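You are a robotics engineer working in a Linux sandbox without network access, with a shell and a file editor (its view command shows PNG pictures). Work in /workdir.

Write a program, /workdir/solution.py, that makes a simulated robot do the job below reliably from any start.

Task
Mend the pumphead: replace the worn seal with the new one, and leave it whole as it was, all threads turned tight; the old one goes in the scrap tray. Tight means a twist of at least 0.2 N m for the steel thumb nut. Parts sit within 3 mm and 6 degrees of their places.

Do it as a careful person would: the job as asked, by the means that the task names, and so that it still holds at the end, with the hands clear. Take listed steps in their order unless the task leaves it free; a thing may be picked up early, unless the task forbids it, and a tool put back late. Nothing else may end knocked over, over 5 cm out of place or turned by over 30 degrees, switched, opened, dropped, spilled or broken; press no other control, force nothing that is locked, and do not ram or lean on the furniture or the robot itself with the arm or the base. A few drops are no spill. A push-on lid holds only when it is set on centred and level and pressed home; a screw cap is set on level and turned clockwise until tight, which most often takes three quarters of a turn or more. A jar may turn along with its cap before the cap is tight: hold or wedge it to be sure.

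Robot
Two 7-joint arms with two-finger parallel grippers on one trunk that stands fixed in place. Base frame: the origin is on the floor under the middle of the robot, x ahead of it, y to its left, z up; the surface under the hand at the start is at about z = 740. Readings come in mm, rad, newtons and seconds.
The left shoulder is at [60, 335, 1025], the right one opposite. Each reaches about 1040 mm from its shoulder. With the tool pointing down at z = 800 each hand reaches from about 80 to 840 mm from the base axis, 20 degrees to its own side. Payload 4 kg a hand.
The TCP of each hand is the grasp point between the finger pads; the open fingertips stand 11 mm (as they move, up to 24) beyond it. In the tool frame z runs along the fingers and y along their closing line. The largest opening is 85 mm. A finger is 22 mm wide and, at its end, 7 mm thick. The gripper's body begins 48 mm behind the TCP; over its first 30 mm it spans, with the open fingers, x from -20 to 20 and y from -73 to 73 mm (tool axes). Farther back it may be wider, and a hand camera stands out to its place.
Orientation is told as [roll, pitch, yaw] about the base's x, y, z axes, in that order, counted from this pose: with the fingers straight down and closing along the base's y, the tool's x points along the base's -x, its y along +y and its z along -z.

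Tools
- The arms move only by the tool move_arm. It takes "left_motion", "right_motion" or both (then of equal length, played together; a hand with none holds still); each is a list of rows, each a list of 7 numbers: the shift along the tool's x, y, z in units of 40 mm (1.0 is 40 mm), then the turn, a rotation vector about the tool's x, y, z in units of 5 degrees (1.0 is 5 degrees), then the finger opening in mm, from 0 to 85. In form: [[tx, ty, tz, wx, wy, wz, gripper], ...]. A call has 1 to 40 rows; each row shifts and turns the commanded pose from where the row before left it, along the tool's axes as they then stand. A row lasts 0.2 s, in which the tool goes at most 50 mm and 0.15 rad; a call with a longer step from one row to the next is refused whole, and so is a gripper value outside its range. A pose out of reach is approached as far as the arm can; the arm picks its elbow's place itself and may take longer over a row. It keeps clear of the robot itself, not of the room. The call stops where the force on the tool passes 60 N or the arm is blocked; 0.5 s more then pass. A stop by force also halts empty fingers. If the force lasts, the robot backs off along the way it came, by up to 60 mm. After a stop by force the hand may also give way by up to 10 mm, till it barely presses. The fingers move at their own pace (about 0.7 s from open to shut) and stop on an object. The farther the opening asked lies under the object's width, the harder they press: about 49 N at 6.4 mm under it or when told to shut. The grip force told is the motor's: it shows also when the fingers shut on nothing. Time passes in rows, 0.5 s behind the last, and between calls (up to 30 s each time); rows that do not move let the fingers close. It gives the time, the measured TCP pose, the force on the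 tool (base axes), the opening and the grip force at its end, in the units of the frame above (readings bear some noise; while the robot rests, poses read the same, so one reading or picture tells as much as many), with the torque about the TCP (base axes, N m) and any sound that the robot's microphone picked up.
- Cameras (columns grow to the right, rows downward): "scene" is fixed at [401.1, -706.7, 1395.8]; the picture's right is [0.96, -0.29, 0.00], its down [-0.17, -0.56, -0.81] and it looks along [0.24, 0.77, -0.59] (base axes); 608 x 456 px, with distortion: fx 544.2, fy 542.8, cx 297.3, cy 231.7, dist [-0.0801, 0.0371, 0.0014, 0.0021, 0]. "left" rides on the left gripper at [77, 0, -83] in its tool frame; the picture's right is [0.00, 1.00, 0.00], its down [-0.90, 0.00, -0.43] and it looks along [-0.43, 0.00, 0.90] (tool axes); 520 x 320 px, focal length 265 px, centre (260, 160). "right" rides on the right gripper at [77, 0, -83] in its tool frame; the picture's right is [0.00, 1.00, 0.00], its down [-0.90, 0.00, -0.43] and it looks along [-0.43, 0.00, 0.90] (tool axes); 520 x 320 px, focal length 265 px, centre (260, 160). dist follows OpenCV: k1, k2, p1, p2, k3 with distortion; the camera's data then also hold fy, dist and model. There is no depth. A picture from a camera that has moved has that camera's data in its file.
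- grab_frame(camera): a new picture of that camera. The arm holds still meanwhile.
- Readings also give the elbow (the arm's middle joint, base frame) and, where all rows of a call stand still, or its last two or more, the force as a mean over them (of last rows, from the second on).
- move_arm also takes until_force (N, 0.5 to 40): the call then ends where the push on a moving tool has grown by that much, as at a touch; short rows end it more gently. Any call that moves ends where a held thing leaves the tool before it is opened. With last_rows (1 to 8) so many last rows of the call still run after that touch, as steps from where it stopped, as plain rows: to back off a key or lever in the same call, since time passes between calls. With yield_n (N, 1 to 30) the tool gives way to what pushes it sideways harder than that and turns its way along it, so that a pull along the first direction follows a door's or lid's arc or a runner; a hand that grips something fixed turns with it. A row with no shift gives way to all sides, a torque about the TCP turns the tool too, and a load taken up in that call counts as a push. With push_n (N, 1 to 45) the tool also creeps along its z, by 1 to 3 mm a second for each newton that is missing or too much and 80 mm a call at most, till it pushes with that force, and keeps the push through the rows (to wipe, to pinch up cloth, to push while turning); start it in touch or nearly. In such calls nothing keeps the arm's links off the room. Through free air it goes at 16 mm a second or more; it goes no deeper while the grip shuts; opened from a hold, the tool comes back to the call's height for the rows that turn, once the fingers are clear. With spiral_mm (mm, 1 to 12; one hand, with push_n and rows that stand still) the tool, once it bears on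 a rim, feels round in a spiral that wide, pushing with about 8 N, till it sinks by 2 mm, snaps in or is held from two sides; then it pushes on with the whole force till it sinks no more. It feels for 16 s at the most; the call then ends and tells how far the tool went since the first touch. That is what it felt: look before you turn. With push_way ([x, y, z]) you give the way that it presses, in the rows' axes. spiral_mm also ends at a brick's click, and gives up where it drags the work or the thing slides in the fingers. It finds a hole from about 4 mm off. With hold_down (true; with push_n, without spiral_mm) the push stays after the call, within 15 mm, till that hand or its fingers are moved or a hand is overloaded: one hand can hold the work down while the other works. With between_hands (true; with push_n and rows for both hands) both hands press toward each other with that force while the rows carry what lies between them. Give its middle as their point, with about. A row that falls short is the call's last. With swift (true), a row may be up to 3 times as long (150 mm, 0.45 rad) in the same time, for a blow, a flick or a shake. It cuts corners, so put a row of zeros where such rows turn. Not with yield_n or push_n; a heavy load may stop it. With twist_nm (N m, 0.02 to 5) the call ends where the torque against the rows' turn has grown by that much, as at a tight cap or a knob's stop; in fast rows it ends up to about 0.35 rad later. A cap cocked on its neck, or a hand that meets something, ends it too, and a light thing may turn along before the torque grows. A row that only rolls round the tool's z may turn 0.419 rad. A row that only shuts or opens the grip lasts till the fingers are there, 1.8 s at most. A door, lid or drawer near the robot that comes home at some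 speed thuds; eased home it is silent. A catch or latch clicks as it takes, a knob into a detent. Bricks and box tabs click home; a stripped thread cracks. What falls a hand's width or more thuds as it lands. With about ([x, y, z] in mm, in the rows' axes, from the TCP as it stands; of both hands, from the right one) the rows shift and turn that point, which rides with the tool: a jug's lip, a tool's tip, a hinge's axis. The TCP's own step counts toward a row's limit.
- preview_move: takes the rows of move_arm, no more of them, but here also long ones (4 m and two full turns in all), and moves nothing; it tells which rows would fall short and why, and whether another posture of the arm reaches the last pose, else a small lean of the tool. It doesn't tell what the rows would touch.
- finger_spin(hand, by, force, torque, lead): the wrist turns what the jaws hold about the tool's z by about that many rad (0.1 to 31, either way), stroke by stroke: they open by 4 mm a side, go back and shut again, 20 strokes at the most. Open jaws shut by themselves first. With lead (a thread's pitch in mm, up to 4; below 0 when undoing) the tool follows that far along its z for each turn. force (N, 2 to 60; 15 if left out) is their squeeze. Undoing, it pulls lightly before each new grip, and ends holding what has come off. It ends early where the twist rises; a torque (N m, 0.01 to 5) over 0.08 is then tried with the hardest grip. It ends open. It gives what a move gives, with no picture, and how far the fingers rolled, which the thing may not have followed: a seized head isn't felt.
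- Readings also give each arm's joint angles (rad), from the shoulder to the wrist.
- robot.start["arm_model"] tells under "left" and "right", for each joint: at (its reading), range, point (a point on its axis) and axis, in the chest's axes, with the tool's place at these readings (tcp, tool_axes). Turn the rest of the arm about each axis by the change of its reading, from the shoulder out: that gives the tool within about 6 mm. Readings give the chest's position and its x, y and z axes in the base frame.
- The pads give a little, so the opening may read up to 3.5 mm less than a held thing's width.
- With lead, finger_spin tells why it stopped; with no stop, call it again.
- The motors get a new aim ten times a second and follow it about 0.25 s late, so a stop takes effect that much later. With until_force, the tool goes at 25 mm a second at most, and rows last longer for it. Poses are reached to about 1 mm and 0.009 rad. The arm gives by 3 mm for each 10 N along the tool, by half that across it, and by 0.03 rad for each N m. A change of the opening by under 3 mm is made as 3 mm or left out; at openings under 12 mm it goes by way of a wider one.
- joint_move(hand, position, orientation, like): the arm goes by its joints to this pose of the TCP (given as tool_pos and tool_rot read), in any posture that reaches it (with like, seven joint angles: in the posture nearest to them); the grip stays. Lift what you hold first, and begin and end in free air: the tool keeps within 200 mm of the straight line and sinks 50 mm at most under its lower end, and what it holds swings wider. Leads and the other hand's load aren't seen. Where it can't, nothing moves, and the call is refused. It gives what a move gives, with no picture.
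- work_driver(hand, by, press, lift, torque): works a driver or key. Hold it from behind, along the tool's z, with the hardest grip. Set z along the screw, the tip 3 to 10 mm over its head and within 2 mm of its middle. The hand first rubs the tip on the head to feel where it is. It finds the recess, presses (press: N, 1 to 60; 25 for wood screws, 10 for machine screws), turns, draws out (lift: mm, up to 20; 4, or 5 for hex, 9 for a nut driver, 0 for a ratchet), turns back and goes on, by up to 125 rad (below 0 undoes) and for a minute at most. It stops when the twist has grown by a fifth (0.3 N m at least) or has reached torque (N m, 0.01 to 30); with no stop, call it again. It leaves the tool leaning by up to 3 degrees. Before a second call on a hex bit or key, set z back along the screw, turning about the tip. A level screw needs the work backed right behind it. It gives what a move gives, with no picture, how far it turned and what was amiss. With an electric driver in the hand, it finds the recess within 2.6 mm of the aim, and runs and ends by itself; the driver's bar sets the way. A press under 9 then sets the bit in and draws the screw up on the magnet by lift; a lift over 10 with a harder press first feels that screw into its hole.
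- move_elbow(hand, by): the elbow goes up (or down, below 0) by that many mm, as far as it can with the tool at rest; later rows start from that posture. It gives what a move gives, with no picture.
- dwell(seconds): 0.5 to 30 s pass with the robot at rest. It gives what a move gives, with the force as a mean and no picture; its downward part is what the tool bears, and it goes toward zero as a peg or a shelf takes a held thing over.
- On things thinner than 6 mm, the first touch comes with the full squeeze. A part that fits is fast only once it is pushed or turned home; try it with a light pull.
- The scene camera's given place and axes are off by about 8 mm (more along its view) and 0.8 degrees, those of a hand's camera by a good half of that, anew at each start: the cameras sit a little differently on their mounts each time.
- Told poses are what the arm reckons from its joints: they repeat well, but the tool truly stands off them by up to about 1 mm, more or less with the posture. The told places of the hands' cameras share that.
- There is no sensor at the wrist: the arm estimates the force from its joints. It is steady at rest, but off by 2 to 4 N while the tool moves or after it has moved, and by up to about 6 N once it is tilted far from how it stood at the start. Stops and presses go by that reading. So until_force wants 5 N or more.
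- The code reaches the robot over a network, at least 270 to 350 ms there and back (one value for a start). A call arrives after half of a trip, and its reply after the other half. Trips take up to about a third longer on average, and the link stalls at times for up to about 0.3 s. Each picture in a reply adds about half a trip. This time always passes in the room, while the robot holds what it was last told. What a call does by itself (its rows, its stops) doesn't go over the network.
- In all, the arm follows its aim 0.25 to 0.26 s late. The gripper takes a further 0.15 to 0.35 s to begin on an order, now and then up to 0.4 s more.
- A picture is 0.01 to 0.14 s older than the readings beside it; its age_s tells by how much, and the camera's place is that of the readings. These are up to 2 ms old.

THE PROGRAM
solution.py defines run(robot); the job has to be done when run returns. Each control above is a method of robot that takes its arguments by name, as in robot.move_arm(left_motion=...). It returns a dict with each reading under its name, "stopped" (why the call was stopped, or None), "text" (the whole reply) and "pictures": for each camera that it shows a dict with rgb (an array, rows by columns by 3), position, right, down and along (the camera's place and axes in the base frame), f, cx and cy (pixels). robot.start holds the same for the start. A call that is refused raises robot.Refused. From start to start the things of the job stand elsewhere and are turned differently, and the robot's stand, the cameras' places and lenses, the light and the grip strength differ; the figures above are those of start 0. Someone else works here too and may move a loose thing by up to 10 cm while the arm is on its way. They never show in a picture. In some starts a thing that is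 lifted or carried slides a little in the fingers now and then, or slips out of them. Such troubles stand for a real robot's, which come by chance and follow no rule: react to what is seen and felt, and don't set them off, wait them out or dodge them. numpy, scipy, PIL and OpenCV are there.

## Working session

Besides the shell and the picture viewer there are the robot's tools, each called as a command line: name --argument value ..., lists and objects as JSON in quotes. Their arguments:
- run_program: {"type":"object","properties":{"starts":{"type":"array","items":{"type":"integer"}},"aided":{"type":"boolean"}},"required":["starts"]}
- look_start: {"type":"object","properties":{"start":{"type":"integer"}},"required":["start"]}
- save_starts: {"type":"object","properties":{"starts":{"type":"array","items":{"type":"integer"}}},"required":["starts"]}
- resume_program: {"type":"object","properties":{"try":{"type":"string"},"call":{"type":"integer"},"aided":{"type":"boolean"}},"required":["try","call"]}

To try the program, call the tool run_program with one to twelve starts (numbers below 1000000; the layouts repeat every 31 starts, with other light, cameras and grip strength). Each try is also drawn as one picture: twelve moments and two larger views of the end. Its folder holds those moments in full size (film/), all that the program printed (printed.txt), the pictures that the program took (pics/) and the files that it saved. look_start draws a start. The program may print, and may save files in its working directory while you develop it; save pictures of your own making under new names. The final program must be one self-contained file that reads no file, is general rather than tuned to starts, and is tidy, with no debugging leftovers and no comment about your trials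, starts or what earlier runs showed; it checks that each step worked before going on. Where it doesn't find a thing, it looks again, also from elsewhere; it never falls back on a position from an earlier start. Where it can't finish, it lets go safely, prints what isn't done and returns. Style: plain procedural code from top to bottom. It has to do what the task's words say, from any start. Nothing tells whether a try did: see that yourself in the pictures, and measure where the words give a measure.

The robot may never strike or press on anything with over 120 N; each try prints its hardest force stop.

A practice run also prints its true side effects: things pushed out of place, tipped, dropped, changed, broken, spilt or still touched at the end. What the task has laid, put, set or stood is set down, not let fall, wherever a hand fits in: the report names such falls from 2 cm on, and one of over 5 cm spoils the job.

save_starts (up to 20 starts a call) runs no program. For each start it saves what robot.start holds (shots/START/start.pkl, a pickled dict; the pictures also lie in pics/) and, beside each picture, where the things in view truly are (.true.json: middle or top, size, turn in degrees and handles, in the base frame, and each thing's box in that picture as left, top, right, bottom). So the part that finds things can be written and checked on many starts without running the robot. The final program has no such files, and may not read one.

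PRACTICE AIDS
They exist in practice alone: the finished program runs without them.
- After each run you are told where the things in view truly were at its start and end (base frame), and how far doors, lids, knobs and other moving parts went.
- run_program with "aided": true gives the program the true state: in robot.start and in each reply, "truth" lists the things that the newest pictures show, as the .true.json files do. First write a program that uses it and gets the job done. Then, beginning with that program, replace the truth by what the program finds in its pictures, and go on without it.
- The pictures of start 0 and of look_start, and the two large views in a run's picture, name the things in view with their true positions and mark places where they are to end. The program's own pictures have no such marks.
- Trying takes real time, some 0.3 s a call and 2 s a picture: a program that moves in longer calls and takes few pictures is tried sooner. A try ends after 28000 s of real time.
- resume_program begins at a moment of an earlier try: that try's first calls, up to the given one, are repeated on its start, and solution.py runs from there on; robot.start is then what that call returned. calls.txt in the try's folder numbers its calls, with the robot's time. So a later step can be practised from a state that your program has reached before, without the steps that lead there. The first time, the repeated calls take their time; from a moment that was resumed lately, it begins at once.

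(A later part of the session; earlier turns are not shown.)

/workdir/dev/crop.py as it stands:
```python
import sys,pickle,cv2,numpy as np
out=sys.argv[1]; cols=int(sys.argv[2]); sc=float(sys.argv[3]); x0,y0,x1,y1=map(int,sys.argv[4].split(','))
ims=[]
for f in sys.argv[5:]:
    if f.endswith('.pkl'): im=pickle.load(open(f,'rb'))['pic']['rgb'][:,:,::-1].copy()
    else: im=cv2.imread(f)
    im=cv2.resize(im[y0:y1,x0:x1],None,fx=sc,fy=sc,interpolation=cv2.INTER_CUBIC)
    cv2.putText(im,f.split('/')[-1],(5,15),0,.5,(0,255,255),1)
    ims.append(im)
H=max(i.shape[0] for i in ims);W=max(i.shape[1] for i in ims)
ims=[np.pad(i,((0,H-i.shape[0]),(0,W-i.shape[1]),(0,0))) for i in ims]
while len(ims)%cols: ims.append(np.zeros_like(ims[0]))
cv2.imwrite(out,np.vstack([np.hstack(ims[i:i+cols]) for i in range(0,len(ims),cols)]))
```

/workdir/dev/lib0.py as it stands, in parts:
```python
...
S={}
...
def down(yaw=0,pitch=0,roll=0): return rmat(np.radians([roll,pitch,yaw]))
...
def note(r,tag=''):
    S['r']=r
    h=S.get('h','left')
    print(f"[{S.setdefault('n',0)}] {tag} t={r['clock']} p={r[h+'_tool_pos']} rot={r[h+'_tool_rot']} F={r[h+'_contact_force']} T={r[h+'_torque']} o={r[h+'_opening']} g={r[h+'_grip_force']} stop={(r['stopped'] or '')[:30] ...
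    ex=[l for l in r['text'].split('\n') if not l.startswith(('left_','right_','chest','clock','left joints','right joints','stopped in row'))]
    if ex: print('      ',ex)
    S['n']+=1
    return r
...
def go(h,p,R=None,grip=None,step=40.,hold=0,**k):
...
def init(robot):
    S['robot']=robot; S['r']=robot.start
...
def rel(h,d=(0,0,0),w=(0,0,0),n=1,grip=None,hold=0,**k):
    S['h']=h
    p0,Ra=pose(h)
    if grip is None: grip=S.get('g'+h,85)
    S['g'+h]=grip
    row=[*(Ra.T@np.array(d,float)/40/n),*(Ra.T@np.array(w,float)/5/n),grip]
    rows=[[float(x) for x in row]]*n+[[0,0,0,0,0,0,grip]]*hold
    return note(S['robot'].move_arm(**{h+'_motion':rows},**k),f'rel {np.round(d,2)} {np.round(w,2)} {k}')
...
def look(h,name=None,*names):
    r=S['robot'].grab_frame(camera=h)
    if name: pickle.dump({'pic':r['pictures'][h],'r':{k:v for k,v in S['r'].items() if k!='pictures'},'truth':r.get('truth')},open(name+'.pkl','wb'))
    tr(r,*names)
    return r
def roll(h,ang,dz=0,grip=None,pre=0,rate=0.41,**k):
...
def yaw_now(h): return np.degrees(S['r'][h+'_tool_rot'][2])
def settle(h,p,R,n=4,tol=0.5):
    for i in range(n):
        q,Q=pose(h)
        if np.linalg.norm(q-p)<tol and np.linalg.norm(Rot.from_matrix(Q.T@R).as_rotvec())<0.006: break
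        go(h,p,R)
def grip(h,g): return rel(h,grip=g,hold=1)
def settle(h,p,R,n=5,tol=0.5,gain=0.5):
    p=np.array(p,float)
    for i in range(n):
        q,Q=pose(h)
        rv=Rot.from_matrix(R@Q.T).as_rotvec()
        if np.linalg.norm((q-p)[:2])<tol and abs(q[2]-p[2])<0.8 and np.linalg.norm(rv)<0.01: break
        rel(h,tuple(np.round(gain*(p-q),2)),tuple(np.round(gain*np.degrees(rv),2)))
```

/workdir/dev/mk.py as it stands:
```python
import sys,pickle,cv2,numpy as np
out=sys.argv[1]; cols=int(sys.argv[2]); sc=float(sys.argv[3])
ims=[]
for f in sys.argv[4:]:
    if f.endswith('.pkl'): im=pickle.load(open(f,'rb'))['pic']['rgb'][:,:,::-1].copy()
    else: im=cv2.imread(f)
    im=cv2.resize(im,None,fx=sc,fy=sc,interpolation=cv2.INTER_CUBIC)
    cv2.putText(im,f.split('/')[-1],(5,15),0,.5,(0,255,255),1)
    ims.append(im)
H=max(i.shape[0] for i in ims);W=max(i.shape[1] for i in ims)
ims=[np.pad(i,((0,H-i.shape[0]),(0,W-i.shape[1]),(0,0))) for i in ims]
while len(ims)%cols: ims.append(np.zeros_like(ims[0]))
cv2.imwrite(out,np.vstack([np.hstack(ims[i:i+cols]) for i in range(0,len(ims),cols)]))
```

```bash
cd /workdir; d=$(ls -d runs/* | tail -1); echo $d; cat $d/printed.txt | cut -c1-170 | grep -v worn | head -42; cd $d;  python3 ../../dev/crop.py /tmp/c.png 5 2.4 190,130,345,290 f?.pkl g?.pkl h?.pkl; tail -1 calls.txt
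```

```text
runs/009_start0
[0] go [ 350  450 1050] {} t=413.1 p=[349.5, 449.8, 1050.0] rot=[-0.003, -0.001, 0.0] F=[0.6, 0.1, 0.5] T=[0.01, 0.01, -0.08] o=85.3 g=0.0 stop=
[1] go [540  94 900] {} t=414.1 p=[539.4, 93.8, 899.6] rot=[-0.001, 0.0, -1.569] F=[0.4, 0.2, 0.2] T=[0.15, 0.05, -0.12] o=30.4 g=0.1 stop=
[2] go [540  94 766] {} t=416.3 p=[540.5, 93.4, 765.3] rot=[0.005, -0.003, -1.571] F=[0.2, 0.6, 1.3] T=[0.04, 0.01, -0.04] o=30.4 g=0.0 stop=
[3] rel [-0.25  0.3   0.35] [0.09 0.14 0.01] {} t=417.3 p=[541.1, 94.7, 767.3] rot=[0.005, -0.003, -1.571] F=[0.4, -0.1, 0.4] T=[0.1, 0.05, -0.1] o=30.4 g=0.1 stop=
[4] rel [-0.55 -0.35 -0.65] [0.09 0.14 0.01] {} t=418.4 p=[540.7, 93.7, 765.6] rot=[-0.004, 0.0, -1.571] F=[0.0, -0.2, 0.9] T=[0.1, 0.08, -0.13] o=30.4 g=0.0 stop=
[5] rel [-0.35  0.15  0.2 ] [-0.   -0.11  0.01] {} t=419.4 p=[539.7, 94.1, 766.0] rot=[-0.004, 0.0, -1.571] F=[0.2, -0.3, 0.8] T=[0.16, 0.1, -0.13] o=30.4 g=0.0 stop=
        T seal [540.0, 94.0, 744.0] [18.0, 17.0, 9.0] -150.0 0 [740.0, 749.0]
[6] rel [0 0 0] [0 0 0] {} t=421.7 p=[539.8, 94.1, 766.0] rot=[-0.004, 0.0, -1.571] F=[0.2, -0.4, 0.8] T=[0.18, 0.11, -0.13] o=18.1 g=49.0 stop=
        T seal [540.0, 94.0, 745.0] [18.0, 17.0, 9.0] -150.0 0 [740.0, 749.0]
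[7] go [540  94 900] {} t=424.0 p=[539.3, 93.6, 899.7] rot=[0.002, 0.003, -1.569] F=[1.5, 0.6, 1.2] T=[-0.06, 0.27, -0.06] o=18.1 g=48.8 stop=
[8] go [688 -50 900] {} t=426.0 p=[687.9, -50.5, 900.8] rot=[0.004, 0.005, -1.576] F=[0.9, -0.3, 1.3] T=[0.09, 0.08, -0.04] o=18.1 g=49.4 stop=
        T seal [688.0, -51.0, 880.0] [18.0, 17.0, 9.0] -151.0 0 [875.0, 884.0]
[9] go [688 -50 848] {} t=428.5 p=[687.1, -50.9, 847.7] rot=[0.0, -0.007, -1.567] F=[0.8, -0.8, 0.4] T=[0.11, 0.17, -0.01] o=18.1 g=48.9 stop=
[10] rel [0.45 0.45 0.15] [ 0.2   0.   -0.11] {} t=429.6 p=[688.2, -49.7, 847.8] rot=[0.0, -0.007, -1.567] F=[0.8, -0.7, 0.0] T=[0.06, 0.1, -0.08] o=18.1 g=48.1 stop=
        T seal [689.0, -50.0, 827.0] [18.0, 17.0, 9.0] -150.0 0 [822.0, 831.0]
[11] rel [ 0  0 -2] [0 0 0] {} t=431.3 p=[688.5, -49.8, 846.5] rot=[0.0, -0.007, -1.567] F=[0.9, -0.5, 0.5] T=[0.06, 0.09, -0.05] o=18.1 g=48.6 stop=
[12] rel [ 0  0 -2] [0 0 0] {} t=432.5 p=[688.1, -49.6, 844.4] rot=[0.0, -0.007, -1.567] F=[1.0, -0.2, 0.7] T=[0.03, 0.15, -0.01] o=18.1 g=49.3 stop=
[13] rel [ 0  0 -2] [0 0 0] {} t=433.7 p=[688.2, -49.6, 842.5] rot=[0.0, -0.007, -1.567] F=[1.1, 0.0, 1.0] T=[0.03, 0.17, 0.03] o=18.1 g=48.8 stop=
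[14] rel [ 0  0 -2] [0 0 0] {} t=434.9 p=[687.9, -49.7, 840.8] rot=[0.0, -0.007, -1.567] F=[1.1, -0.1, 1.2] T=[0.07, 0.2, 0.04] o=18.1 g=48.5 stop=
[15] rel [ 0  0 -2] [0 0 0] {} t=436.1 p=[688.0, -49.6, 838.4] rot=[0.0, -0.007, -1.567] F=[0.6, 0.2, 1.1] T=[0.03, 0.13, 0.01] o=18.1 g=49.0 stop=
[16] rel [ 0  0 -2] [0 0 0] {} t=437.4 p=[687.8, -49.8, 836.0] rot=[0.002, -0.005, -1.567] F=[0.2, 1.2, 0.8] T=[0.05, 0.08, 0.02] o=18.1 g=48.8 stop=
[17] rel [ 0  0 -2] [0 0 0] {} t=438.6 p=[687.8, -49.9, 834.6] rot=[0.0, -0.007, -1.567] F=[-0.4, 1.0, 1.2] T=[0.02, 0.06, 0.02] o=18.1 g=48.0 stop=
[18] rel [ 0  0 -2] [0 0 0] {} t=439.8 p=[687.7, -50.0, 831.9] rot=[0.0, -0.007, -1.567] F=[0.0, 0.7, 1.2] T=[0.0, 0.03, -0.02] o=18.1 g=49.0 stop=
[19] rel [ 0  0 -2] [0 0 0] {} t=441.0 p=[687.8, -49.7, 830.3] rot=[0.0, -0.007, -1.567] F=[0.2, 0.7, 1.2] T=[-0.04, 0.09, 0.0] o=18.1 g=49.0 stop=
[20] rel [ 0  0 -2] [0 0 0] {} t=442.2 p=[687.9, -49.6, 829.6] rot=[0.002, -0.007, -1.567] F=[-0.2, 0.6, 3.7] T=[-0.07, 0.1, 0.0] o=18.1 g=49.0 stop=
[21] rel [ 0  0 -2] [0 0 0] {} t=443.5 p=[687.9, -49.6, 829.6] rot=[0.003, -0.003, -1.567] F=[0.0, 1.3, 5.3] T=[-0.05, 0.1, -0.01] o=18.1 g=48.7 stop=
        T backup ring [688.0, -50.0, 800.0] [18.0, 17.0, 8.0] -91.0 0 [796.0, 804.0]
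        T seal [688.0, -50.0, 808.0] [18.0, 17.0, 9.0] -150.0 0 [804.0, 813.0]
[22] rel [0 0 0] [0 0 0] {} t=446.0 p=[687.8, -49.7, 829.6] rot=[0.0, -0.007, -1.567] F=[0.3, 0.5, 1.0] T=[-0.06, 0.08, -0.01] o=29.6 g=0.0 stop=
        T backup ring [688.0, -50.0, 800.0] [18.0, 17.0, 8.0] -91.0 0 [796.0, 804.0]
        T seal [688.0, -50.0, 808.0] [18.0, 17.0, 9.0] -150.0 0 [804.0, 813.0]
[23] go [688 -50 900] {} t=447.9 p=[688.0, -50.4, 896.9] rot=[-0.002, 0.007, -1.578] F=[-0.1, -0.1, 0.8] T=[0.12, 0.01, -0.09] o=29.6 g=0.0 stop=
        T backup ring [688.0, -50.0, 800.0] [18.0, 17.0, 8.0] -91.0 0 [796.0, 804.0]
        T seal [688.0, -50.0, 808.0] [18.0, 17.0, 9.0] -150.0 0 [804.0, 813.0]
[24] go [431 -99 900] {} t=450.8 p=[430.8, -100.1, 900.4] rot=[0.002, -0.002, -1.567] F=[1.2, 0.3, 0.7] T=[0.07, 0.17, 0.04] o=55.6 g=0.0 stop=
[25] go [431 -99 772] {} t=453.1 p=[431.2, -99.3, 771.4] rot=[-0.002, -0.002, -1.567] F=[-0.2, 0.3, 0.9] T=[0.01, 0.03, 0.03] o=55.6 g=0.0 stop=
[26] rel [0 0 0] [0 0 0] {} t=454.9 p=[431.0, -99.4, 771.3] rot=[0.0, -0.002, -1.574] F=[0.6, 0.1, 0.8] T=[0.15, 0.18, 0.03] o=33.6 g=48.7 stop=
        T steel head block [432.0, -99.0, 755.0] [100.0, 34.0, 30.0] -90.0 0 [740.0, 770.0]
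[27] go [431 -99 900] {} t=457.0 p=[431.0, -99.1, 900.4] rot=[-0.001, -0.003, -1.574] F=[-0.1, 0.2, -4.7] T=[0.07, -0.05, -0.1] o=33.6 g=49.1 stop=
[28] go [688 -50 900] {} t=460.1 p=[688.0, -48.1, 900.1] rot=[-0.002, 0.005, -1.562] F=[0.2, -0.5, -4.8] T=[0.04, 0.05, -0.11] o=33.6 g=49.1 stop=
[29] rel [ 0.   -0.95 -0.05] [-0.14 -0.06 -0.25] {} t=461.9 p=[687.5, -48.7, 900.6] rot=[0.0, 0.005, -1.573] F=[0.3, -0.5, -4.7] T=[0.07, 0.02, -0.14] o=33.6 g=49.0 stop=
[30] rel [ 0.25 -0.65 -0.3 ] [-0.14  0.    0.06] {} t=463.1 p=[688.0, -50.0, 900.0] rot=[-0.005, -0.002, -1.573] F=[-0.3, 0.1, -4.7] T=[-0.04, -0.01, -0.14] o=33.6 g=48.9
229 466.9 s grab_frame
```

View /tmp/c.png

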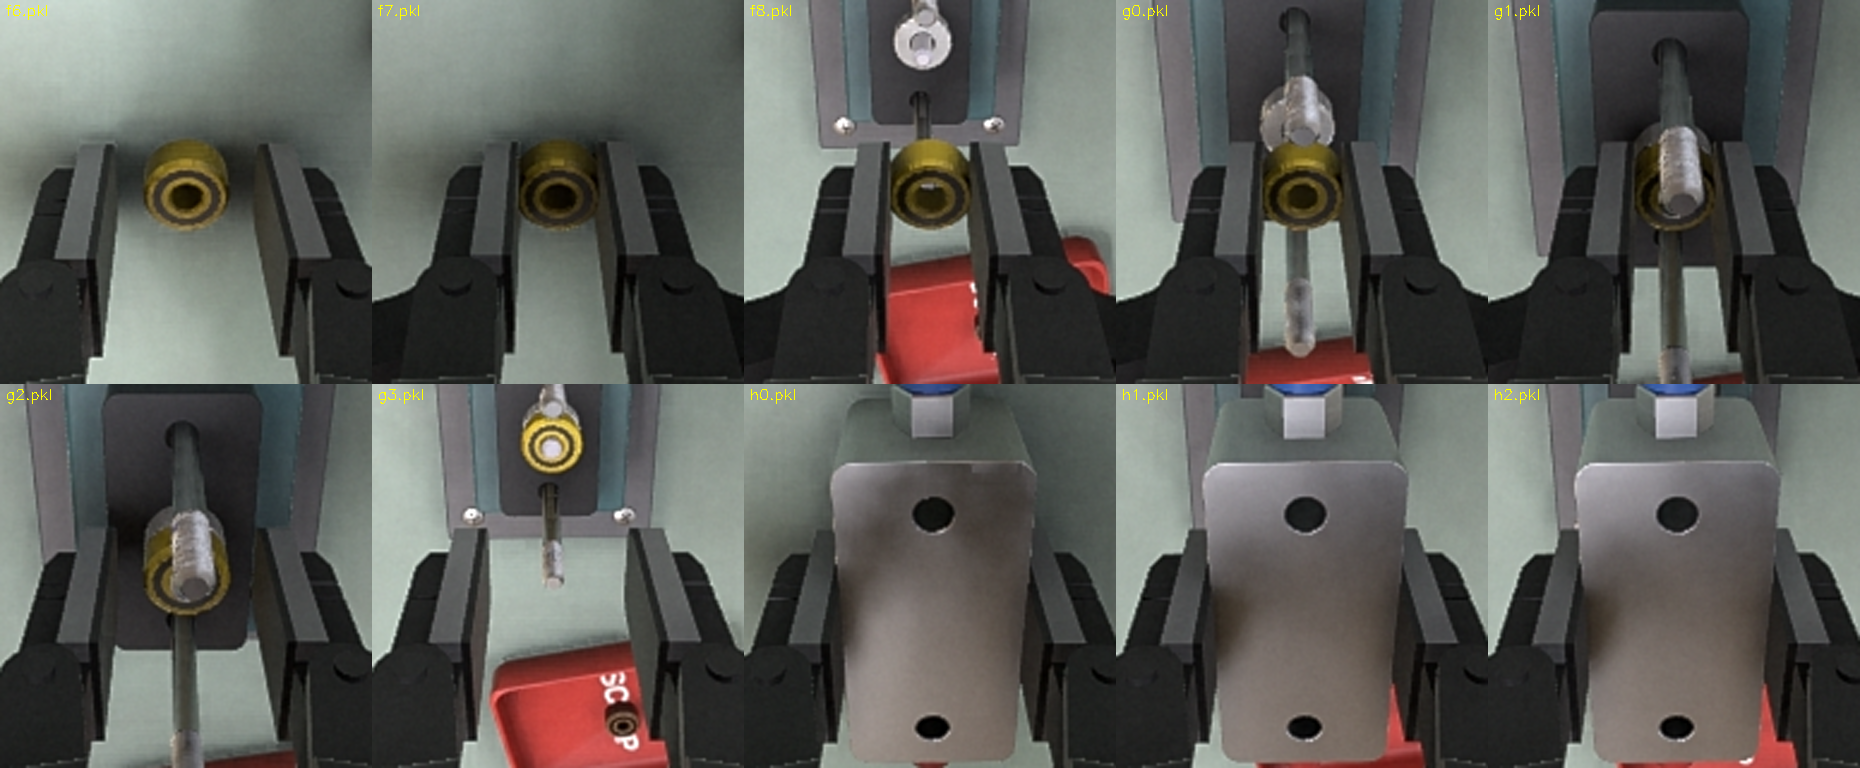

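```bash
cd /workdir; cat > dev/e8.py <<'E'
def run(robot):
    init(robot)
    h='right'; S['gright']=0
    D=down(-90)
    for dx,dy in [(0,1.2),(0,2),(0,-1.2),(0,-2),(0,-3),(1,0),(2,0),(-2,0),(-3,0)]:
        p=[687.5+dx,-50+dy,884]
        print('=====',dx,dy)
        go(h,p,D,step=10);settle(h,p,D,n=3)
        r=rel(h,(0,0,-14),n=7,until_force=8)
        look(h,None,'head')
        rel(h,(0,0,884-r[h+'_tool_pos'][2]),n=3)
    p=[687.5+2,-50+2,882]
    go(h,p,D,step=10);settle(h,p,D,n=3)
    r=rel(h,(0,0,-14),n=7,until_force=8)
    r=rel(h,n=3,push_n=10,spiral_mm=4)
    look(h,None,'head')
    r=rel(h,(0,0,-60),n=20,until_force=10)
    look(h,'i0','head')
E
cat dev/lib0.py dev/e8.py > solution.py
```

```text
(no output)
```

resume_program --try "runs/009_start0" --call 229 --aided true

```text
start 0: the program ran to its end; ended at 555 s after 54 calls; force stops 0; side effects: ph head is still touched; picture: runs/010_start0/film.png
truly, at the start (base frame, mm): wash housing middle [688.0, -50.0, 789.0], turned -90.0 degrees; seal middle [540.0, 94.0, 744.0], turned -150.0 degrees; steel head block middle [688.0, -50.0, 811.0], turned -90.0 degrees; clamp bar middle [688.0, -50.0, 830.0], turned -90.0 degrees; steel thumb nut middle [688.0, -25.0, 842.0], turned -90.0 degrees; steel thumb nut middle [688.0, -75.0, 842.0], turned -90.0 degrees; scrap top [725.0, -233.0, 744.0], turned -79.0 degrees; dark parts board middle [690.0, 191.0, 746.0], turned -97.0 degrees
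truly, at the end (base frame, mm): wash housing middle [688.0, -50.0, 789.0], turned -90.0 degrees; seal middle [688.0, -50.0, 808.0], turned -151.0 degrees; steel head block middle [688.0, -49.0, 811.0], turned -90.0 degrees; clamp bar middle [500.0, -100.0, 744.0], turned -90.0 degrees; steel thumb nut middle [561.0, -71.0, 747.0], turned -148.0 degrees; steel thumb nut middle [560.0, -131.0, 747.0], turned -146.0 degrees; worn seal middle [725.0, -234.0, 748.0], turned -90.0 degrees; scrap top [725.0, -233.0, 744.0], turned -79.0 degrees; scrap tray middle [725.0, -233.0, 751.0], turned -79.0 degrees; dark parts board middle [690.0, 191.0, 746.0], turned -97.0 degrees; pump leaflet middle [969.0, -77.0, 873.0], turned -90.0 degrees
0] {'until_force': 8} t=516.5 p=[687.0, -50.3, 871.0] rot=[0.005, 0.003, -1.569] F=[4.1, 0.2, -2.2] T=[0.13, 0.12, -0.04] o=33.6 g=48.8 stop=
        T steel head block [687.0, -50.0, 855.0] [100.0, 34.0, 30.0] -90.0 0 [839.0, 870.0]
[32] rel [ 0.  0. 13.] [0 0 0] {} t=518.5 p=[685.0, -49.5, 883.1] rot=[0.0, 0.002, -1.564] F=[1.3, -0.5, -5.1] T=[0.22, 0.14, -0.06] o=33.6 g=48.7 stop=
===== -3 0
[33] go [684.5 -50.  884. ] {} t=519.5 p=[685.0, -50.8, 884.2] rot=[0.0, 0.002, -1.574] F=[1.1, -0.2, -4.8] T=[0.2, 0.12, -0.06] o=33.6 g=49.0 stop=
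[34] rel [-0.25  0.4  -0.1 ] [-0.06  0.    0.09] {} t=520.5 p=[684.9, -50.6, 883.8] rot=[0.0, 0.002, -1.574] F=[1.0, -0.1, -4.8] T=[0.2, 0.11, -0.06] o=33.6 g=48.3 stop=
[35] rel [-0.2  0.3  0.1] [-0.06  0.    0.09] {} t=521.5 p=[684.2, -49.1, 884.6] rot=[0.0, 0.002, -1.574] F=[1.2, -0.7, -4.7] T=[0.28, 0.08, -0.03] o=33.6 g=48.8 stop=
[36] rel [ 0.15 -0.45 -0.3 ] [-0.06  0.    0.09] {} t=522.7 p=[684.5, -50.5, 884.1] rot=[0.004, -0.005, -1.566] F=[0.8, -0.1, -4.7] T=[0.18, 0.16, 0.0] o=33.6 g=48.7 stop=
[37] rel [  0   0 -14] [0 0 0] {'until_force': 8} t=524.7 p=[685.0, -50.3, 879.6] rot=[0.004, -0.003, -1.566] F=[0.8, -0.2, -0.9] T=[0.25, 0.08, 0.07] o=33.6 g=48.9 stop=stopped in row 6 (right hand):
        T steel head block [685.0, -50.0, 863.0] [100.0, 34.0, 30.0] -89.0 0 [848.0, 878.0]
[38] rel [0.  0.  4.4] [0 0 0] {} t=526.6 p=[684.9, -50.4, 883.6] rot=[0.004, -0.005, -1.566] F=[0.3, -0.6, -5.2] T=[0.17, 0.03, -0.04] o=33.6 g=49.0 stop=
[39] go [689.5 -48.  882. ] {} t=527.7 p=[689.3, -47.7, 882.3] rot=[-0.005, -0.002, -1.573] F=[0.2, -0.8, -4.1] T=[0.12, 0.09, -0.06] o=33.6 g=48.4 stop=
[40] rel [  0   0 -14] [0 0 0] {'until_force': 8} t=529.7 p=[688.4, -49.2, 877.2] rot=[-0.007, -0.005, -1.574] F=[-0.6, -2.0, -3.0] T=[0.11, 0.19, -0.06] o=33.6 g=49.0 stop=stopped in row 6 (right hand):
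[41] rel [0 0 0] [0 0 0] {'push_n': 10, 'spiral_mm': 4} t=552.3 p=[687.1, -49.0, 827.4] rot=[0.007, -0.007, -1.571] F=[4.3, -1.3, 1.3] T=[-0.06, 0.0, -0.16] o=33.6 g=48.7 stop=
       ['the right tool went since the first touch: [-0.9, 0.2, -0.3]']
        T steel head block [688.0, -49.0, 811.0] [100.0, 34.0, 30.0] -90.0 0 [796.0, 826.0]
[42] rel [  0   0 -60] [0 0 0] {'until_force': 10} t=554.4 p=[687.1, -48.9, 827.3] rot=[0.003, -0.007, -1.573] F=[2.1, -2.0, -0.7] T=[0.18, 0.09, -0.15] o=33.6 g=49.2 stop=stopped in row 4 (right hand):
        T steel head block [688.0, -49.0, 811.0] [100.0, 34.0, 30.0] -90.0 0 [796.0, 826.0]
```

```bash
cd /workdir; d=$(ls -d runs/* | tail -1); echo $d; cat $d/printed.txt | cut -c1-190 | grep -B1 -A1 -E "until|push" | head -40;  tail -1 $d/calls.txt
```

```text
runs/010_start0
[0] go [687.5 -48.8 884. ] {} t=468.2 p=[687.5, -48.6, 883.7] rot=[0.0, 0.0, -1.569] F=[-0.1, 0.2, -3.7] T=[0.06, 0.07, -0.1] o=33.6 g=49.0 stop=
[1] rel [  0   0 -14] [0 0 0] {'until_force': 8} t=471.2 p=[687.8, -49.1, 869.6] rot=[0.002, -0.002, -1.571] F=[0.6, -1.0, -3.1] T=[0.01, 0.09, 0.01] o=33.6 g=48.9 stop=
        T steel head block [688.0, -49.0, 853.0] [100.0, 34.0, 30.0] -90.0 0 [838.0, 868.0]
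--
[3] go [687.5 -48.  884. ] {} t=474.1 p=[687.4, -48.4, 884.2] rot=[0.0, 0.0, -1.569] F=[0.0, 0.3, -4.6] T=[0.12, 0.15, -0.11] o=33.6 g=49.1 stop=
[4] rel [  0   0 -14] [0 0 0] {'until_force': 8} t=476.3 p=[687.7, -49.3, 870.7] rot=[0.0, -0.002, -1.571] F=[0.3, -2.7, -2.9] T=[0.1, 0.1, 0.08] o=33.6 g=49.0 stop=
        T steel head block [688.0, -49.0, 854.0] [100.0, 34.0, 30.0] -90.0 0 [839.0, 869.0]
--
[9] rel [-0.3  0.  -0.1] [ 0.06  0.   -0.05] {} t=482.3 p=[687.1, -50.8, 883.2] rot=[0.0, -0.002, -1.569] F=[0.3, -0.8, -4.1] T=[0.15, 0.09, -0.06] o=33.6 g=49.4 stop=
[10] rel [  0   0 -14] [0 0 0] {'until_force': 8} t=484.6 p=[687.4, -50.6, 870.0] rot=[0.0, 0.0, -1.569] F=[1.1, 1.4, -1.9] T=[0.25, 0.08, -0.03] o=33.6 g=48.8 stop=
        T steel head block [688.0, -50.0, 854.0] [100.0, 34.0, 30.0] -89.0 0 [838.0, 869.0]
--
[15] rel [0.05 0.3  0.2 ] [-0.06  0.    0.06] {} t=490.6 p=[687.8, -51.5, 884.1] rot=[0.0, 0.002, -1.571] F=[-0.4, 0.1, -3.7] T=[0.08, -0.11, 0.0] o=33.6 g=49.1 stop=
[16] rel [  0   0 -14] [0 0 0] {'until_force': 8} t=492.9 p=[687.6, -50.6, 869.6] rot=[-0.002, 0.003, -1.571] F=[0.8, 3.2, -2.4] T=[0.07, 0.2, -0.04] o=33.6 g=49.2 stop=
        T steel head block [688.0, -50.0, 853.0] [100.0, 34.0, 30.0] -90.0 0 [838.0, 868.0]
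--
[19] rel [-0.5  0.2  0. ] [-0.06  0.    0.06] {} t=496.8 p=[687.5, -52.6, 883.2] rot=[0.0, 0.002, -1.573] F=[0.5, 0.1, -3.9] T=[0.05, 0.03, -0.01] o=33.6 g=49.0 stop=
[20] rel [  0   0 -14] [0 0 0] {'until_force': 8} t=498.9 p=[688.2, -53.2, 879.5] rot=[0.0, -0.002, -1.571] F=[0.7, 0.7, -0.3] T=[-0.11, 0.06, 0.02] o=33.6 g=48.6 stop=stopped in row 6 (righ
        T steel head block [688.0, -53.0, 863.0] [100.0, 34.0, 30.0] -90.0 0 [848.0, 878.0]
--
[22] go [688.5 -50.  884. ] {} t=501.8 p=[688.2, -49.6, 883.2] rot=[0.0, 0.0, -1.571] F=[0.3, -0.4, -4.9] T=[0.06, 0.04, -0.08] o=33.6 g=48.9 stop=
[23] rel [  0   0 -14] [0 0 0] {'until_force': 8} t=504.1 p=[688.2, -49.8, 869.1] rot=[0.0, 0.002, -1.573] F=[0.9, -0.4, -3.4] T=[0.11, 0.18, -0.01] o=33.6 g=49.2 stop=
        T steel head block [689.0, -50.0, 853.0] [100.0, 34.0, 30.0] -90.0 0 [838.0, 868.0]
--
[27] rel [-0.25 -0.3   0.05] [0.29 0.17 0.03] {} t=509.2 p=[689.2, -50.1, 884.1] rot=[-0.002, 0.001, -1.571] F=[1.0, 0.5, -5.2] T=[0.08, 0.31, -0.07] o=33.6 g=48.6 stop=
[28] rel [  0   0 -14] [0 0 0] {'until_force': 8} t=511.3 p=[689.0, -50.4, 878.1] rot=[-0.003, 0.0, -1.573] F=[-1.3, -0.1, -2.9] T=[0.07, 0.04, -0.12] o=33.6 g=48.6 stop=stopped in row 7 (ri
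        T steel head block [689.0, -50.0, 862.0] [100.0, 34.0, 30.0] -90.0 0 [847.0, 877.0]
--
[30] go [685.5 -50.  884. ] {} t=514.3 p=[685.3, -50.0, 883.8] rot=[-0.002, 0.001, -1.573] F=[0.6, 0.9, -3.9] T=[0.05, 0.19, -0.05] o=33.6 g=48.9 stop=
[31] rel [  0   0 -14] [0 0 0] {'until_force': 8} t=516.5 p=[687.0, -50.3, 871.0] rot=[0.005, 0.003, -1.569] F=[4.1, 0.2, -2.2] T=[0.13, 0.12, -0.04] o=33.6 g=48.8 stop=
        T steel head block [687.0, -50.0, 855.0] [100.0, 34.0, 30.0] -90.0 0 [839.0, 870.0]
--
[36] rel [ 0.15 -0.45 -0.3 ] [-0.06  0.    0.09] {} t=522.7 p=[684.5, -50.5, 884.1] rot=[0.004, -0.005, -1.566] F=[0.8, -0.1, -4.7] T=[0.18, 0.16, 0.0] o=33.6 g=48.7 stop=
[37] rel [  0   0 -14] [0 0 0] {'until_force': 8} t=524.7 p=[685.0, -50.3, 879.6] rot=[0.004, -0.003, -1.566] F=[0.8, -0.2, -0.9] T=[0.25, 0.08, 0.07] o=33.6 g=48.9 stop=stopped in row 6 (ri
        T steel head block [685.0, -50.0, 863.0] [100.0, 34.0, 30.0] -89.0 0 [848.0, 878.0]
--
[39] go [689.5 -48.  882. ] {} t=527.7 p=[689.3, -47.7, 882.3] rot=[-0.005, -0.002, -1.573] F=[0.2, -0.8, -4.1] T=[0.12, 0.09, -0.06] o=33.6 g=48.4 stop=
[40] rel [  0   0 -14] [0 0 0] {'until_force': 8} t=529.7 p=[688.4, -49.2, 877.2] rot=[-0.007, -0.005, -1.574] F=[-0.6, -2.0, -3.0] T=[0.11, 0.19, -0.06] o=33.6 g=49.0 stop=stopped in row 6 
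[41] rel [0 0 0] [0 0 0] {'push_n': 10, 'spiral_mm': 4} t=552.3 p=[687.1, -49.0, 827.4] rot=[0.007, -0.007, -1.571] F=[4.3, -1.3, 1.3] T=[-0.06, 0.0, -0.16] o=33.6 g=48.7 stop=
       ['the right tool went since the first touch: [-0.9, 0.2, -0.3]']
283 554.7 s grab_frame
```

```bash
cd /workdir; cat > dev/e9.py <<'E'
def run(robot):
    init(robot)
    h='right'; S['gright']=0
    D=down(-90)
    grip(h,55)
    go(h,[688,-50,900],D,step=15)
    go(h,[500,-100,900],D,grip=40); go(h,[500,-100,766],D,step=20); settle(h,[500,-100,766],D)
    grip(h,0); look(h,'j0','bar')
    go(h,[500,-100,890],D); go(h,[687.5,-50,890],D); go(h,[687.5,-50,879],D); settle(h,[687.5,-50,879],D)
    r=rel(h,(0,0,-32),n=12,until_force=8); look(h,'j1','bar')
    grip(h,40); go(h,[688,-50,900],D)
    D=down(0)
    go(h,[560,-131,900],D,grip=40); go(h,[560,-131,766],D,step=20); settle(h,[560,-131,766],D)
    grip(h,0); look(h,'j2','nut')
    go(h,[560,-131,890],D); go(h,[687.5,-75,890],D); go(h,[687.5,-75,879],D); settle(h,[687.5,-75,879],D)
    r=rel(h,(0,0,-16),n=8,until_force=8); look(h,'j3','nut')
    z=r[h+'_tool_pos'][2]
    for i in range(12):
        r=roll(h,5.2,-0.83,twist_nm=0.3)
        look(h,None,'nut')
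        if r['stopped']: break
        roll(h,-5.2,grip=36,pre=1)
        z-=0.83
        go(h,[687.5,-75,z],down(yaw_now(h)))
        grip(h,0)
    for i in range(4):
        r=roll(h,0.3,0,rate=0.03,twist_nm=0.2)
        look(h,None,'nut')
E
cat dev/lib0.py dev/e9.py > solution.py
```

```text
(no output)
```

resume_program --try "runs/010_start0" --call 283 --aided true

```text
start 0: the program ran to its end; ended at 677 s after 61 calls; force stops 0; side effects: none; picture: runs/011_start0/film.png
truly, at the start (base frame, mm): wash housing middle [688.0, -50.0, 789.0], turned -90.0 degrees; seal middle [540.0, 94.0, 744.0], turned -150.0 degrees; steel head block middle [688.0, -50.0, 811.0], turned -90.0 degrees; clamp bar middle [688.0, -50.0, 830.0], turned -90.0 degrees; steel thumb nut middle [688.0, -25.0, 842.0], turned -90.0 degrees; steel thumb nut middle [688.0, -75.0, 842.0], turned -90.0 degrees; scrap top [725.0, -233.0, 744.0], turned -79.0 degrees; dark parts board middle [690.0, 191.0, 746.0], turned -97.0 degrees
truly, at the end (base frame, mm): wash housing middle [688.0, -50.0, 789.0], turned -90.0 degrees; steel head block middle [688.0, -49.0, 811.0], turned -90.0 degrees; clamp bar middle [688.0, -50.0, 831.0], turned -90.0 degrees; steel thumb nut middle [562.0, -68.0, 747.0], turned -154.0 degrees; steel thumb nut middle [550.0, -114.0, 747.0], turned -140.0 degrees; worn seal middle [725.0, -234.0, 748.0], turned -90.0 degrees; scrap top [725.0, -233.0, 744.0], turned -79.0 degrees; scrap tray middle [725.0, -233.0, 751.0], turned -79.0 degrees; pump leaflet middle [969.0, -77.0, 873.0], turned -90.0 degrees; dark parts board middle [690.0, 191.0, 746.0], turned -97.0 degrees; red fitting middle [502.0, 587.0, 747.0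], turned 90.0 degrees
-5.20 0 {} t=655.3 p=[686.8, -75.3, 868.9] rot=[0.002, 0.0, 0.004] F=[0.1, -0.5, 0.6] T=[0.17, -0.03, -0.06] o=35.9 g=0.0 stop=
        j [0.161, 1.185, -0.929, 0.663, 0.836, 1.524, 2.468]
[42] go [687.5 -75.  869.4] {} t=656.3 p=[687.3, -75.2, 869.4] rot=[0.0, -0.001, -0.002] F=[-0.1, -0.7, 1.0] T=[0.19, -0.1, -0.06] o=35.9 g=0.0 stop=
[43] rel [0 0 0] [0 0 0] {} t=658.4 p=[687.8, -74.3, 869.9] rot=[0.0, -0.001, -0.002] F=[0.8, 1.2, 0.6] T=[0.22, -0.04, -0.06] o=5.2 g=49.1 stop=
[44] roll 5.20 -0.83 {'twist_nm': 0.3} t=660.2 p=[688.4, -76.0, 872.0] rot=[0.0, 0.0, -0.51] F=[1.0, -0.7, 1.7] T=[0.23, 0.22, -0.05] o=0.0 g=39.7 stop=stopped in row 2 (right hand):
        j [0.229, 1.121, -0.593, 0.651, 0.532, 1.466, 2.056]
        T steel thumb nut [562.0, -68.0, 747.0] [26.0, 26.0, 15.0] -154.0 0 [740.0, 755.0]
        T steel thumb nut [550.0, -114.0, 747.0] [26.0, 26.0, 15.0] -140.0 0 [740.0, 755.0]
[45] roll 0.30 0 {'twist_nm': 0.2} t=664.0 p=[688.6, -76.4, 872.0] rot=[-0.002, 0.0, -0.81] F=[-0.2, 0.6, -0.2] T=[0.11, 0.0, -0.07] o=0.0 g=39.3 stop=
        j [0.239, 1.114, -0.545, 0.648, 0.489, 1.461, 1.772]
        T steel thumb nut [562.0, -68.0, 747.0] [26.0, 26.0, 15.0] -154.0 0 [740.0, 755.0]
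        T steel thumb nut [550.0, -114.0, 747.0] [26.0, 26.0, 15.0] -140.0 0 [740.0, 755.0]
[46] roll 0.30 0 {'twist_nm': 0.2} t=667.8 p=[689.0, -76.3, 872.0] rot=[-0.002, 0.002, -1.105] F=[-0.1, -1.3, 1.4] T=[0.35, 0.07, -0.03] o=0.0 g=38.8 stop=
        j [0.25, 1.108, -0.497, 0.644, 0.443, 1.457, 1.496]
        T steel thumb nut [562.0, -68.0, 747.0] [26.0, 26.0, 15.0] -154.0 0 [740.0, 755.0]
        T steel thumb nut [550.0, -114.0, 747.0] [26.0, 26.0, 15.0] -140.0 0 [740.0, 755.0]
[47] roll 0.30 0 {'twist_nm': 0.2} t=671.0 p=[688.7, -75.8, 872.0] rot=[0.002, -0.002, -1.403] F=[-0.1, -0.1, 0.6] T=[0.16, -0.01, -0.15] o=0.0 g=39.2 stop=
        j [0.262, 1.096, -0.447, 0.656, 0.4, 1.44, 1.208]
        T steel thumb nut [562.0, -68.0, 747.0] [26.0, 26.0, 15.0] -154.0 0 [740.0, 755.0]
        T steel thumb nut [550.0, -114.0, 747.0] [26.0, 26.0, 15.0] -140.0 0 [740.0, 755.0]
[48] roll 0.30 0 {'twist_nm': 0.2} t=676.0 p=[688.4, -75.7, 872.0] rot=[0.0, 0.002, -1.707] F=[-0.8, 0.5, 0.3] T=[0.12, -0.18, 0.01] o=0.0 g=39.0 stop=
        j [0.274, 1.091, -0.396, 0.656, 0.351, 1.436, 0.92]
        T steel thumb nut [562.0, -68.0, 747.0] [26.0, 26.0, 15.0] -154.0 0 [740.0, 755.0]
        T steel thumb nut [550.0, -114.0, 747.0] [26.0, 26.0, 15.0] -140.0 0 [740.0, 755.0]
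```

```bash
cd /workdir; d=$(ls -d runs/* | tail -1); echo $d; cat $d/printed.txt | cut -c1-220 | grep -v '561.0, -71' | grep -A1 -E "until|twist" | head -50;  tail -1 $d/calls.txt
```

```text
runs/011_start0
[17] rel [  0   0 -32] [0 0 0] {'until_force': 8} t=584.9 p=[687.5, -49.4, 852.0] rot=[0.002, 0.002, -1.572] F=[-1.5, -0.7, 7.7] T=[0.05, 0.11, 0.06] o=21.6 g=48.5 stop=
        T clamp bar [688.0, -49.0, 831.0] [70.0, 22.0, 9.0] -90.0 0 [826.0, 835.0]
--
[31] rel [  0   0 -16] [0 0 0] {'until_force': 8} t=610.1 p=[687.8, -75.3, 871.9] rot=[0.002, -0.003, 0.004] F=[0.6, -0.6, 2.5] T=[0.14, 0.01, -0.04] o=0.0 g=39.5 stop=stopped in row 7 (right hand):
        T steel thumb nut [562.0, -68.0, 747.0] [26.0, 26.0, 15.0] -154.0 0 [740.0, 755.0]
--
[32] roll 5.20 -0.83 {'twist_nm': 0.3} t=616.4 p=[687.9, -75.1, 871.7] rot=[-0.003, -0.002, 1.08] F=[0.2, -1.0, 4.1] T=[0.27, 0.05, -0.02] o=0.0 g=39.0 stop=
        j [0.614, 1.122, 0.834, 0.698, -0.731, 1.511, -2.18]
--
[36] roll 5.20 -0.83 {'twist_nm': 0.3} t=632.0 p=[687.1, -75.1, 872.0] rot=[0.0, -0.002, 1.084] F=[0.6, -0.9, 3.3] T=[0.24, 0.15, -0.07] o=0.0 g=39.3 stop=
        j [0.642, 1.15, 0.976, 0.7, -0.859, 1.553, -2.136]
--
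[40] roll 5.20 -0.83 {'twist_nm': 0.3} t=647.6 p=[687.4, -75.4, 871.9] rot=[-0.002, 0.002, 1.08] F=[-0.8, -1.1, 6.4] T=[0.29, 0.01, -0.07] o=0.0 g=39.9 stop=
        j [0.648, 1.159, 1.005, 0.696, -0.885, 1.564, -2.136]
--
[44] roll 5.20 -0.83 {'twist_nm': 0.3} t=660.2 p=[688.4, -76.0, 872.0] rot=[0.0, 0.0, -0.51] F=[1.0, -0.7, 1.7] T=[0.23, 0.22, -0.05] o=0.0 g=39.7 stop=stopped in row 2 (right hand):
        j [0.229, 1.121, -0.593, 0.651, 0.532, 1.466, 2.056]
--
[45] roll 0.30 0 {'twist_nm': 0.2} t=664.0 p=[688.6, -76.4, 872.0] rot=[-0.002, 0.0, -0.81] F=[-0.2, 0.6, -0.2] T=[0.11, 0.0, -0.07] o=0.0 g=39.3 stop=
        j [0.239, 1.114, -0.545, 0.648, 0.489, 1.461, 1.772]
--
[46] roll 0.30 0 {'twist_nm': 0.2} t=667.8 p=[689.0, -76.3, 872.0] rot=[-0.002, 0.002, -1.105] F=[-0.1, -1.3, 1.4] T=[0.35, 0.07, -0.03] o=0.0 g=38.8 stop=
        j [0.25, 1.108, -0.497, 0.644, 0.443, 1.457, 1.496]
--
[47] roll 0.30 0 {'twist_nm': 0.2} t=671.0 p=[688.7, -75.8, 872.0] rot=[0.002, -0.002, -1.403] F=[-0.1, -0.1, 0.6] T=[0.16, -0.01, -0.15] o=0.0 g=39.2 stop=
        j [0.262, 1.096, -0.447, 0.656, 0.4, 1.44, 1.208]
--
[48] roll 0.30 0 {'twist_nm': 0.2} t=676.0 p=[688.4, -75.7, 872.0] rot=[0.0, 0.002, -1.707] F=[-0.8, 0.5, 0.3] T=[0.12, -0.18, 0.01] o=0.0 g=39.0 stop=
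        j [0.274, 1.091, -0.396, 0.656, 0.351, 1.436, 0.92]
344 676.3 s grab_frame
```

```bash
cd /workdir; d=runs/011_start0; cat $d/printed.txt | cut -c1-170 | sed -n 20,40p; cd $d; python3 ../../dev/mk.py /tmp/a.png 2 1.2 j[0-2].pkl
```

```text
        T clamp bar [688.0, -49.0, 831.0] [70.0, 22.0, 9.0] -90.0 0 [826.0, 835.0]
[18] rel [0 0 0] [0 0 0] {} t=587.6 p=[687.3, -49.4, 851.9] rot=[0.002, 0.002, -1.572] F=[0.0, -0.2, 1.3] T=[0.15, 0.02, 0.06] o=39.7 g=0.0 stop=
[19] go [688 -50 900] {} t=588.9 p=[687.8, -50.0, 894.2] rot=[0.002, 0.002, -1.572] F=[0.6, 0.0, 1.0] T=[0.15, 0.13, -0.01] o=39.7 g=0.0 stop=
[20] go [ 560 -131  900] {} t=592.1 p=[560.9, -132.3, 901.0] rot=[-0.005, 0.003, 0.003] F=[1.2, -0.3, 0.8] T=[0.19, 0.14, 0.0] o=39.7 g=0.0 stop=
[21] go [ 560 -131  766] {} t=594.3 p=[559.5, -130.2, 765.7] rot=[-0.005, 0.005, 0.002] F=[0.3, -0.9, 1.4] T=[0.22, 0.06, -0.06] o=39.7 g=0.0 stop=
[22] rel [ 0.25 -0.4   0.15] [ 0.14 -0.14 -0.06] {} t=595.3 p=[559.7, -130.3, 766.0] rot=[0.005, 0.002, 0.002] F=[0.4, -0.6, 1.2] T=[0.18, 0.05, -0.1] o=39.7 g=0.1 stop=
[23] rel [ 0.15 -0.35  0.  ] [-0.14 -0.06 -0.06] {} t=596.5 p=[559.9, -130.8, 766.2] rot=[0.005, 0.002, 0.002] F=[-0.2, -0.4, 1.4] T=[0.18, -0.04, -0.11] o=39.7 g=0.0 sto
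[24] rel [0 0 0] [0 0 0] {} t=598.3 p=[559.7, -130.6, 765.9] rot=[0.004, 0.002, -0.007] F=[-0.2, -0.4, 1.5] T=[0.15, -0.04, -0.1] o=25.6 g=49.0 stop=
        T steel thumb nut [561.0, -71.0, 747.0] [26.0, 26.0, 15.0] -148.0 0 [740.0, 755.0]
        T steel thumb nut [560.0, -131.0, 748.0] [26.0, 26.0, 15.0] -146.0 0 [740.0, 755.0]
[25] go [ 560 -131  890] {} t=600.5 p=[559.8, -130.5, 876.2] rot=[-0.005, -0.006, 0.003] F=[0.7, -1.1, 0.8] T=[0.36, 0.13, -0.06] o=0.0 g=39.3 stop=stopped in row 4 (righ
[26] go [687.5 -75.  890. ] {} t=603.0 p=[687.0, -76.3, 889.6] rot=[-0.002, 0.004, 0.002] F=[-0.5, 0.8, 0.8] T=[-0.01, -0.08, -0.07] o=0.0 g=39.7 stop=
[27] go [687.5 -75.  879. ] {} t=604.8 p=[687.8, -73.7, 879.1] rot=[-0.002, 0.004, 0.002] F=[0.1, -0.7, 1.5] T=[0.15, 0.03, -0.14] o=0.0 g=39.2 stop=
[28] rel [-0.15 -0.65 -0.05] [ 0.06 -0.11 -0.06] {} t=605.8 p=[687.5, -74.2, 878.8] rot=[0.002, -0.003, -0.005] F=[0.9, 0.1, 0.8] T=[0.03, 0.14, -0.15] o=0.0 g=39.7 stop=
[29] rel [ 0.  -0.4  0.1] [-0.06  0.09  0.14] {} t=606.8 p=[687.5, -74.1, 878.9] rot=[0.002, -0.003, -0.005] F=[1.5, 0.0, 0.9] T=[0.07, 0.19, -0.12] o=0.0 g=39.2 stop=
[30] rel [ 0.   -0.45  0.05] [-0.06  0.09  0.14] {} t=607.9 p=[687.3, -75.4, 878.6] rot=[0.002, -0.003, 0.005] F=[1.4, -0.3, 0.8] T=[0.15, 0.22, -0.09] o=0.0 g=39.4 stop=
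[31] rel [  0   0 -16] [0 0 0] {'until_force': 8} t=610.1 p=[687.8, -75.3, 871.9] rot=[0.002, -0.003, 0.004] F=[0.6, -0.6, 2.5] T=[0.14, 0.01, -0.04] o=0.0 g=39.5 stop=st
        T steel thumb nut [562.0, -68.0, 747.0] [26.0, 26.0, 15.0] -154.0 0 [740.0, 755.0]
        T steel thumb nut [550.0, -114.0, 747.0] [26.0, 26.0, 15.0] -140.0 0 [740.0, 755.0]
[32] roll 5.20 -0.83 {'twist_nm': 0.3} t=616.4 p=[687.9, -75.1, 871.7] rot=[-0.003, -0.002, 1.08] F=[0.2, -1.0, 4.1] T=[0.27, 0.05, -0.02] o=0.0 g=39.0 stop=
        j [0.614, 1.122, 0.834, 0.698, -0.731, 1.511, -2.18]
```

View /tmp/a.png

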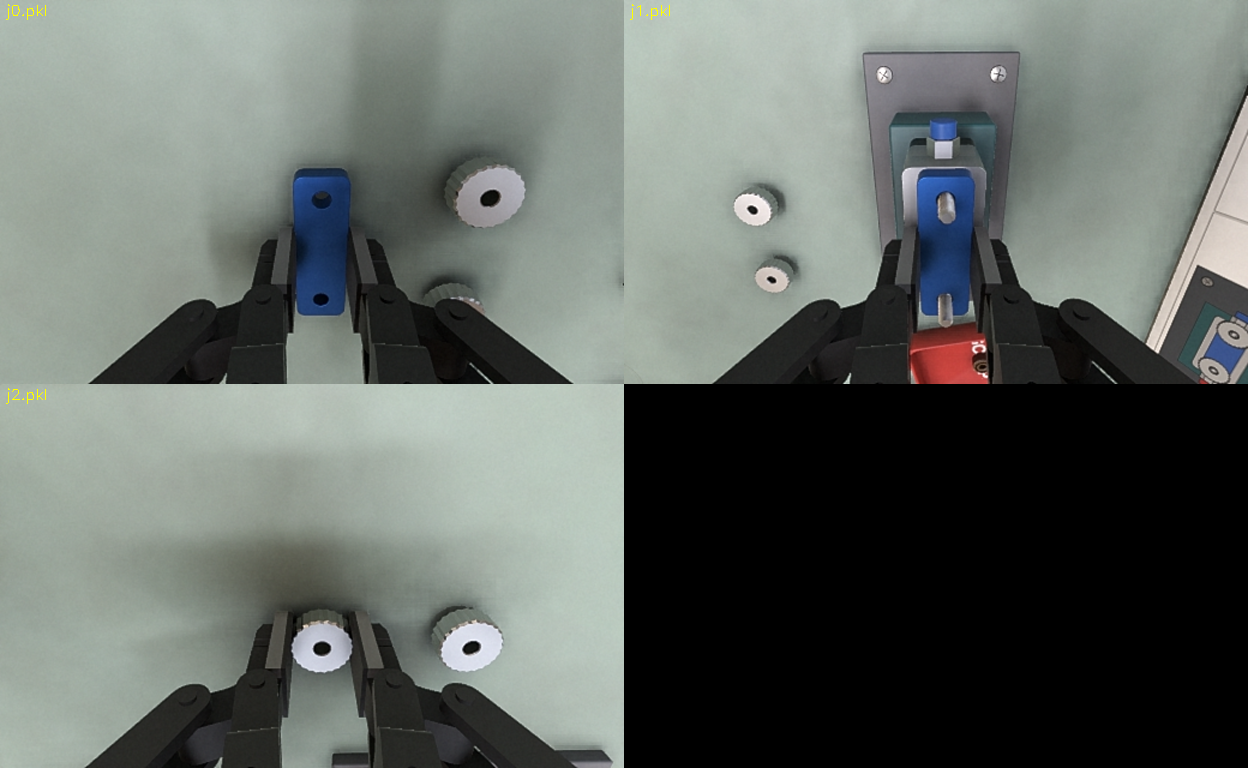

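```bash
cd /workdir; grep -n "600.5" runs/011_start0/calls.txt; sed -i "s/stop={(r\['stopped'\] or '')\[:30\]}/stop={(r['stopped'] or '')[10:130]}/" dev/lib0.py; cat > dev/e10.py <<'E'
def run(robot):
    init(robot)
    print(robot.start['text'])
    h='right'; S['gright']=0
    D=down(0)
    go(h,[550,-114,830],D,grip=40); look(h,'k0','nut'); go(h,[550,-114,766],D,step=20); settle(h,[550,-114,766],D)
    grip(h,0); look(h,'j2','nut')
    r=go(h,[550,-114,890],D)
    if r['stopped']: look(h,'k1','nut'); return
    go(h,[687.5,-75,890],D); go(h,[687.5,-75,879],D); settle(h,[687.5,-75,879],D)
    r=rel(h,(0,0,-16),n=8,until_force=8); look(h,'j3','nut')
    z=r[h+'_tool_pos'][2]
    for i in range(12):
        r=roll(h,5.2,-0.83,twist_nm=0.3)
        look(h,None,'nut')
        if r['stopped']: break
        roll(h,-5.2,grip=36,pre=1)
        z-=0.83
        go(h,[687.5,-75,z],down(yaw_now(h)))
        grip(h,0)
    for i in range(4):
        r=roll(h,0.3,0,rate=0.03,twist_nm=0.2)
        look(h,None,'nut')
E
cat dev/lib0.py dev/e10.py > solution.py
```

```text
312:312 600.5 s move_arm
```

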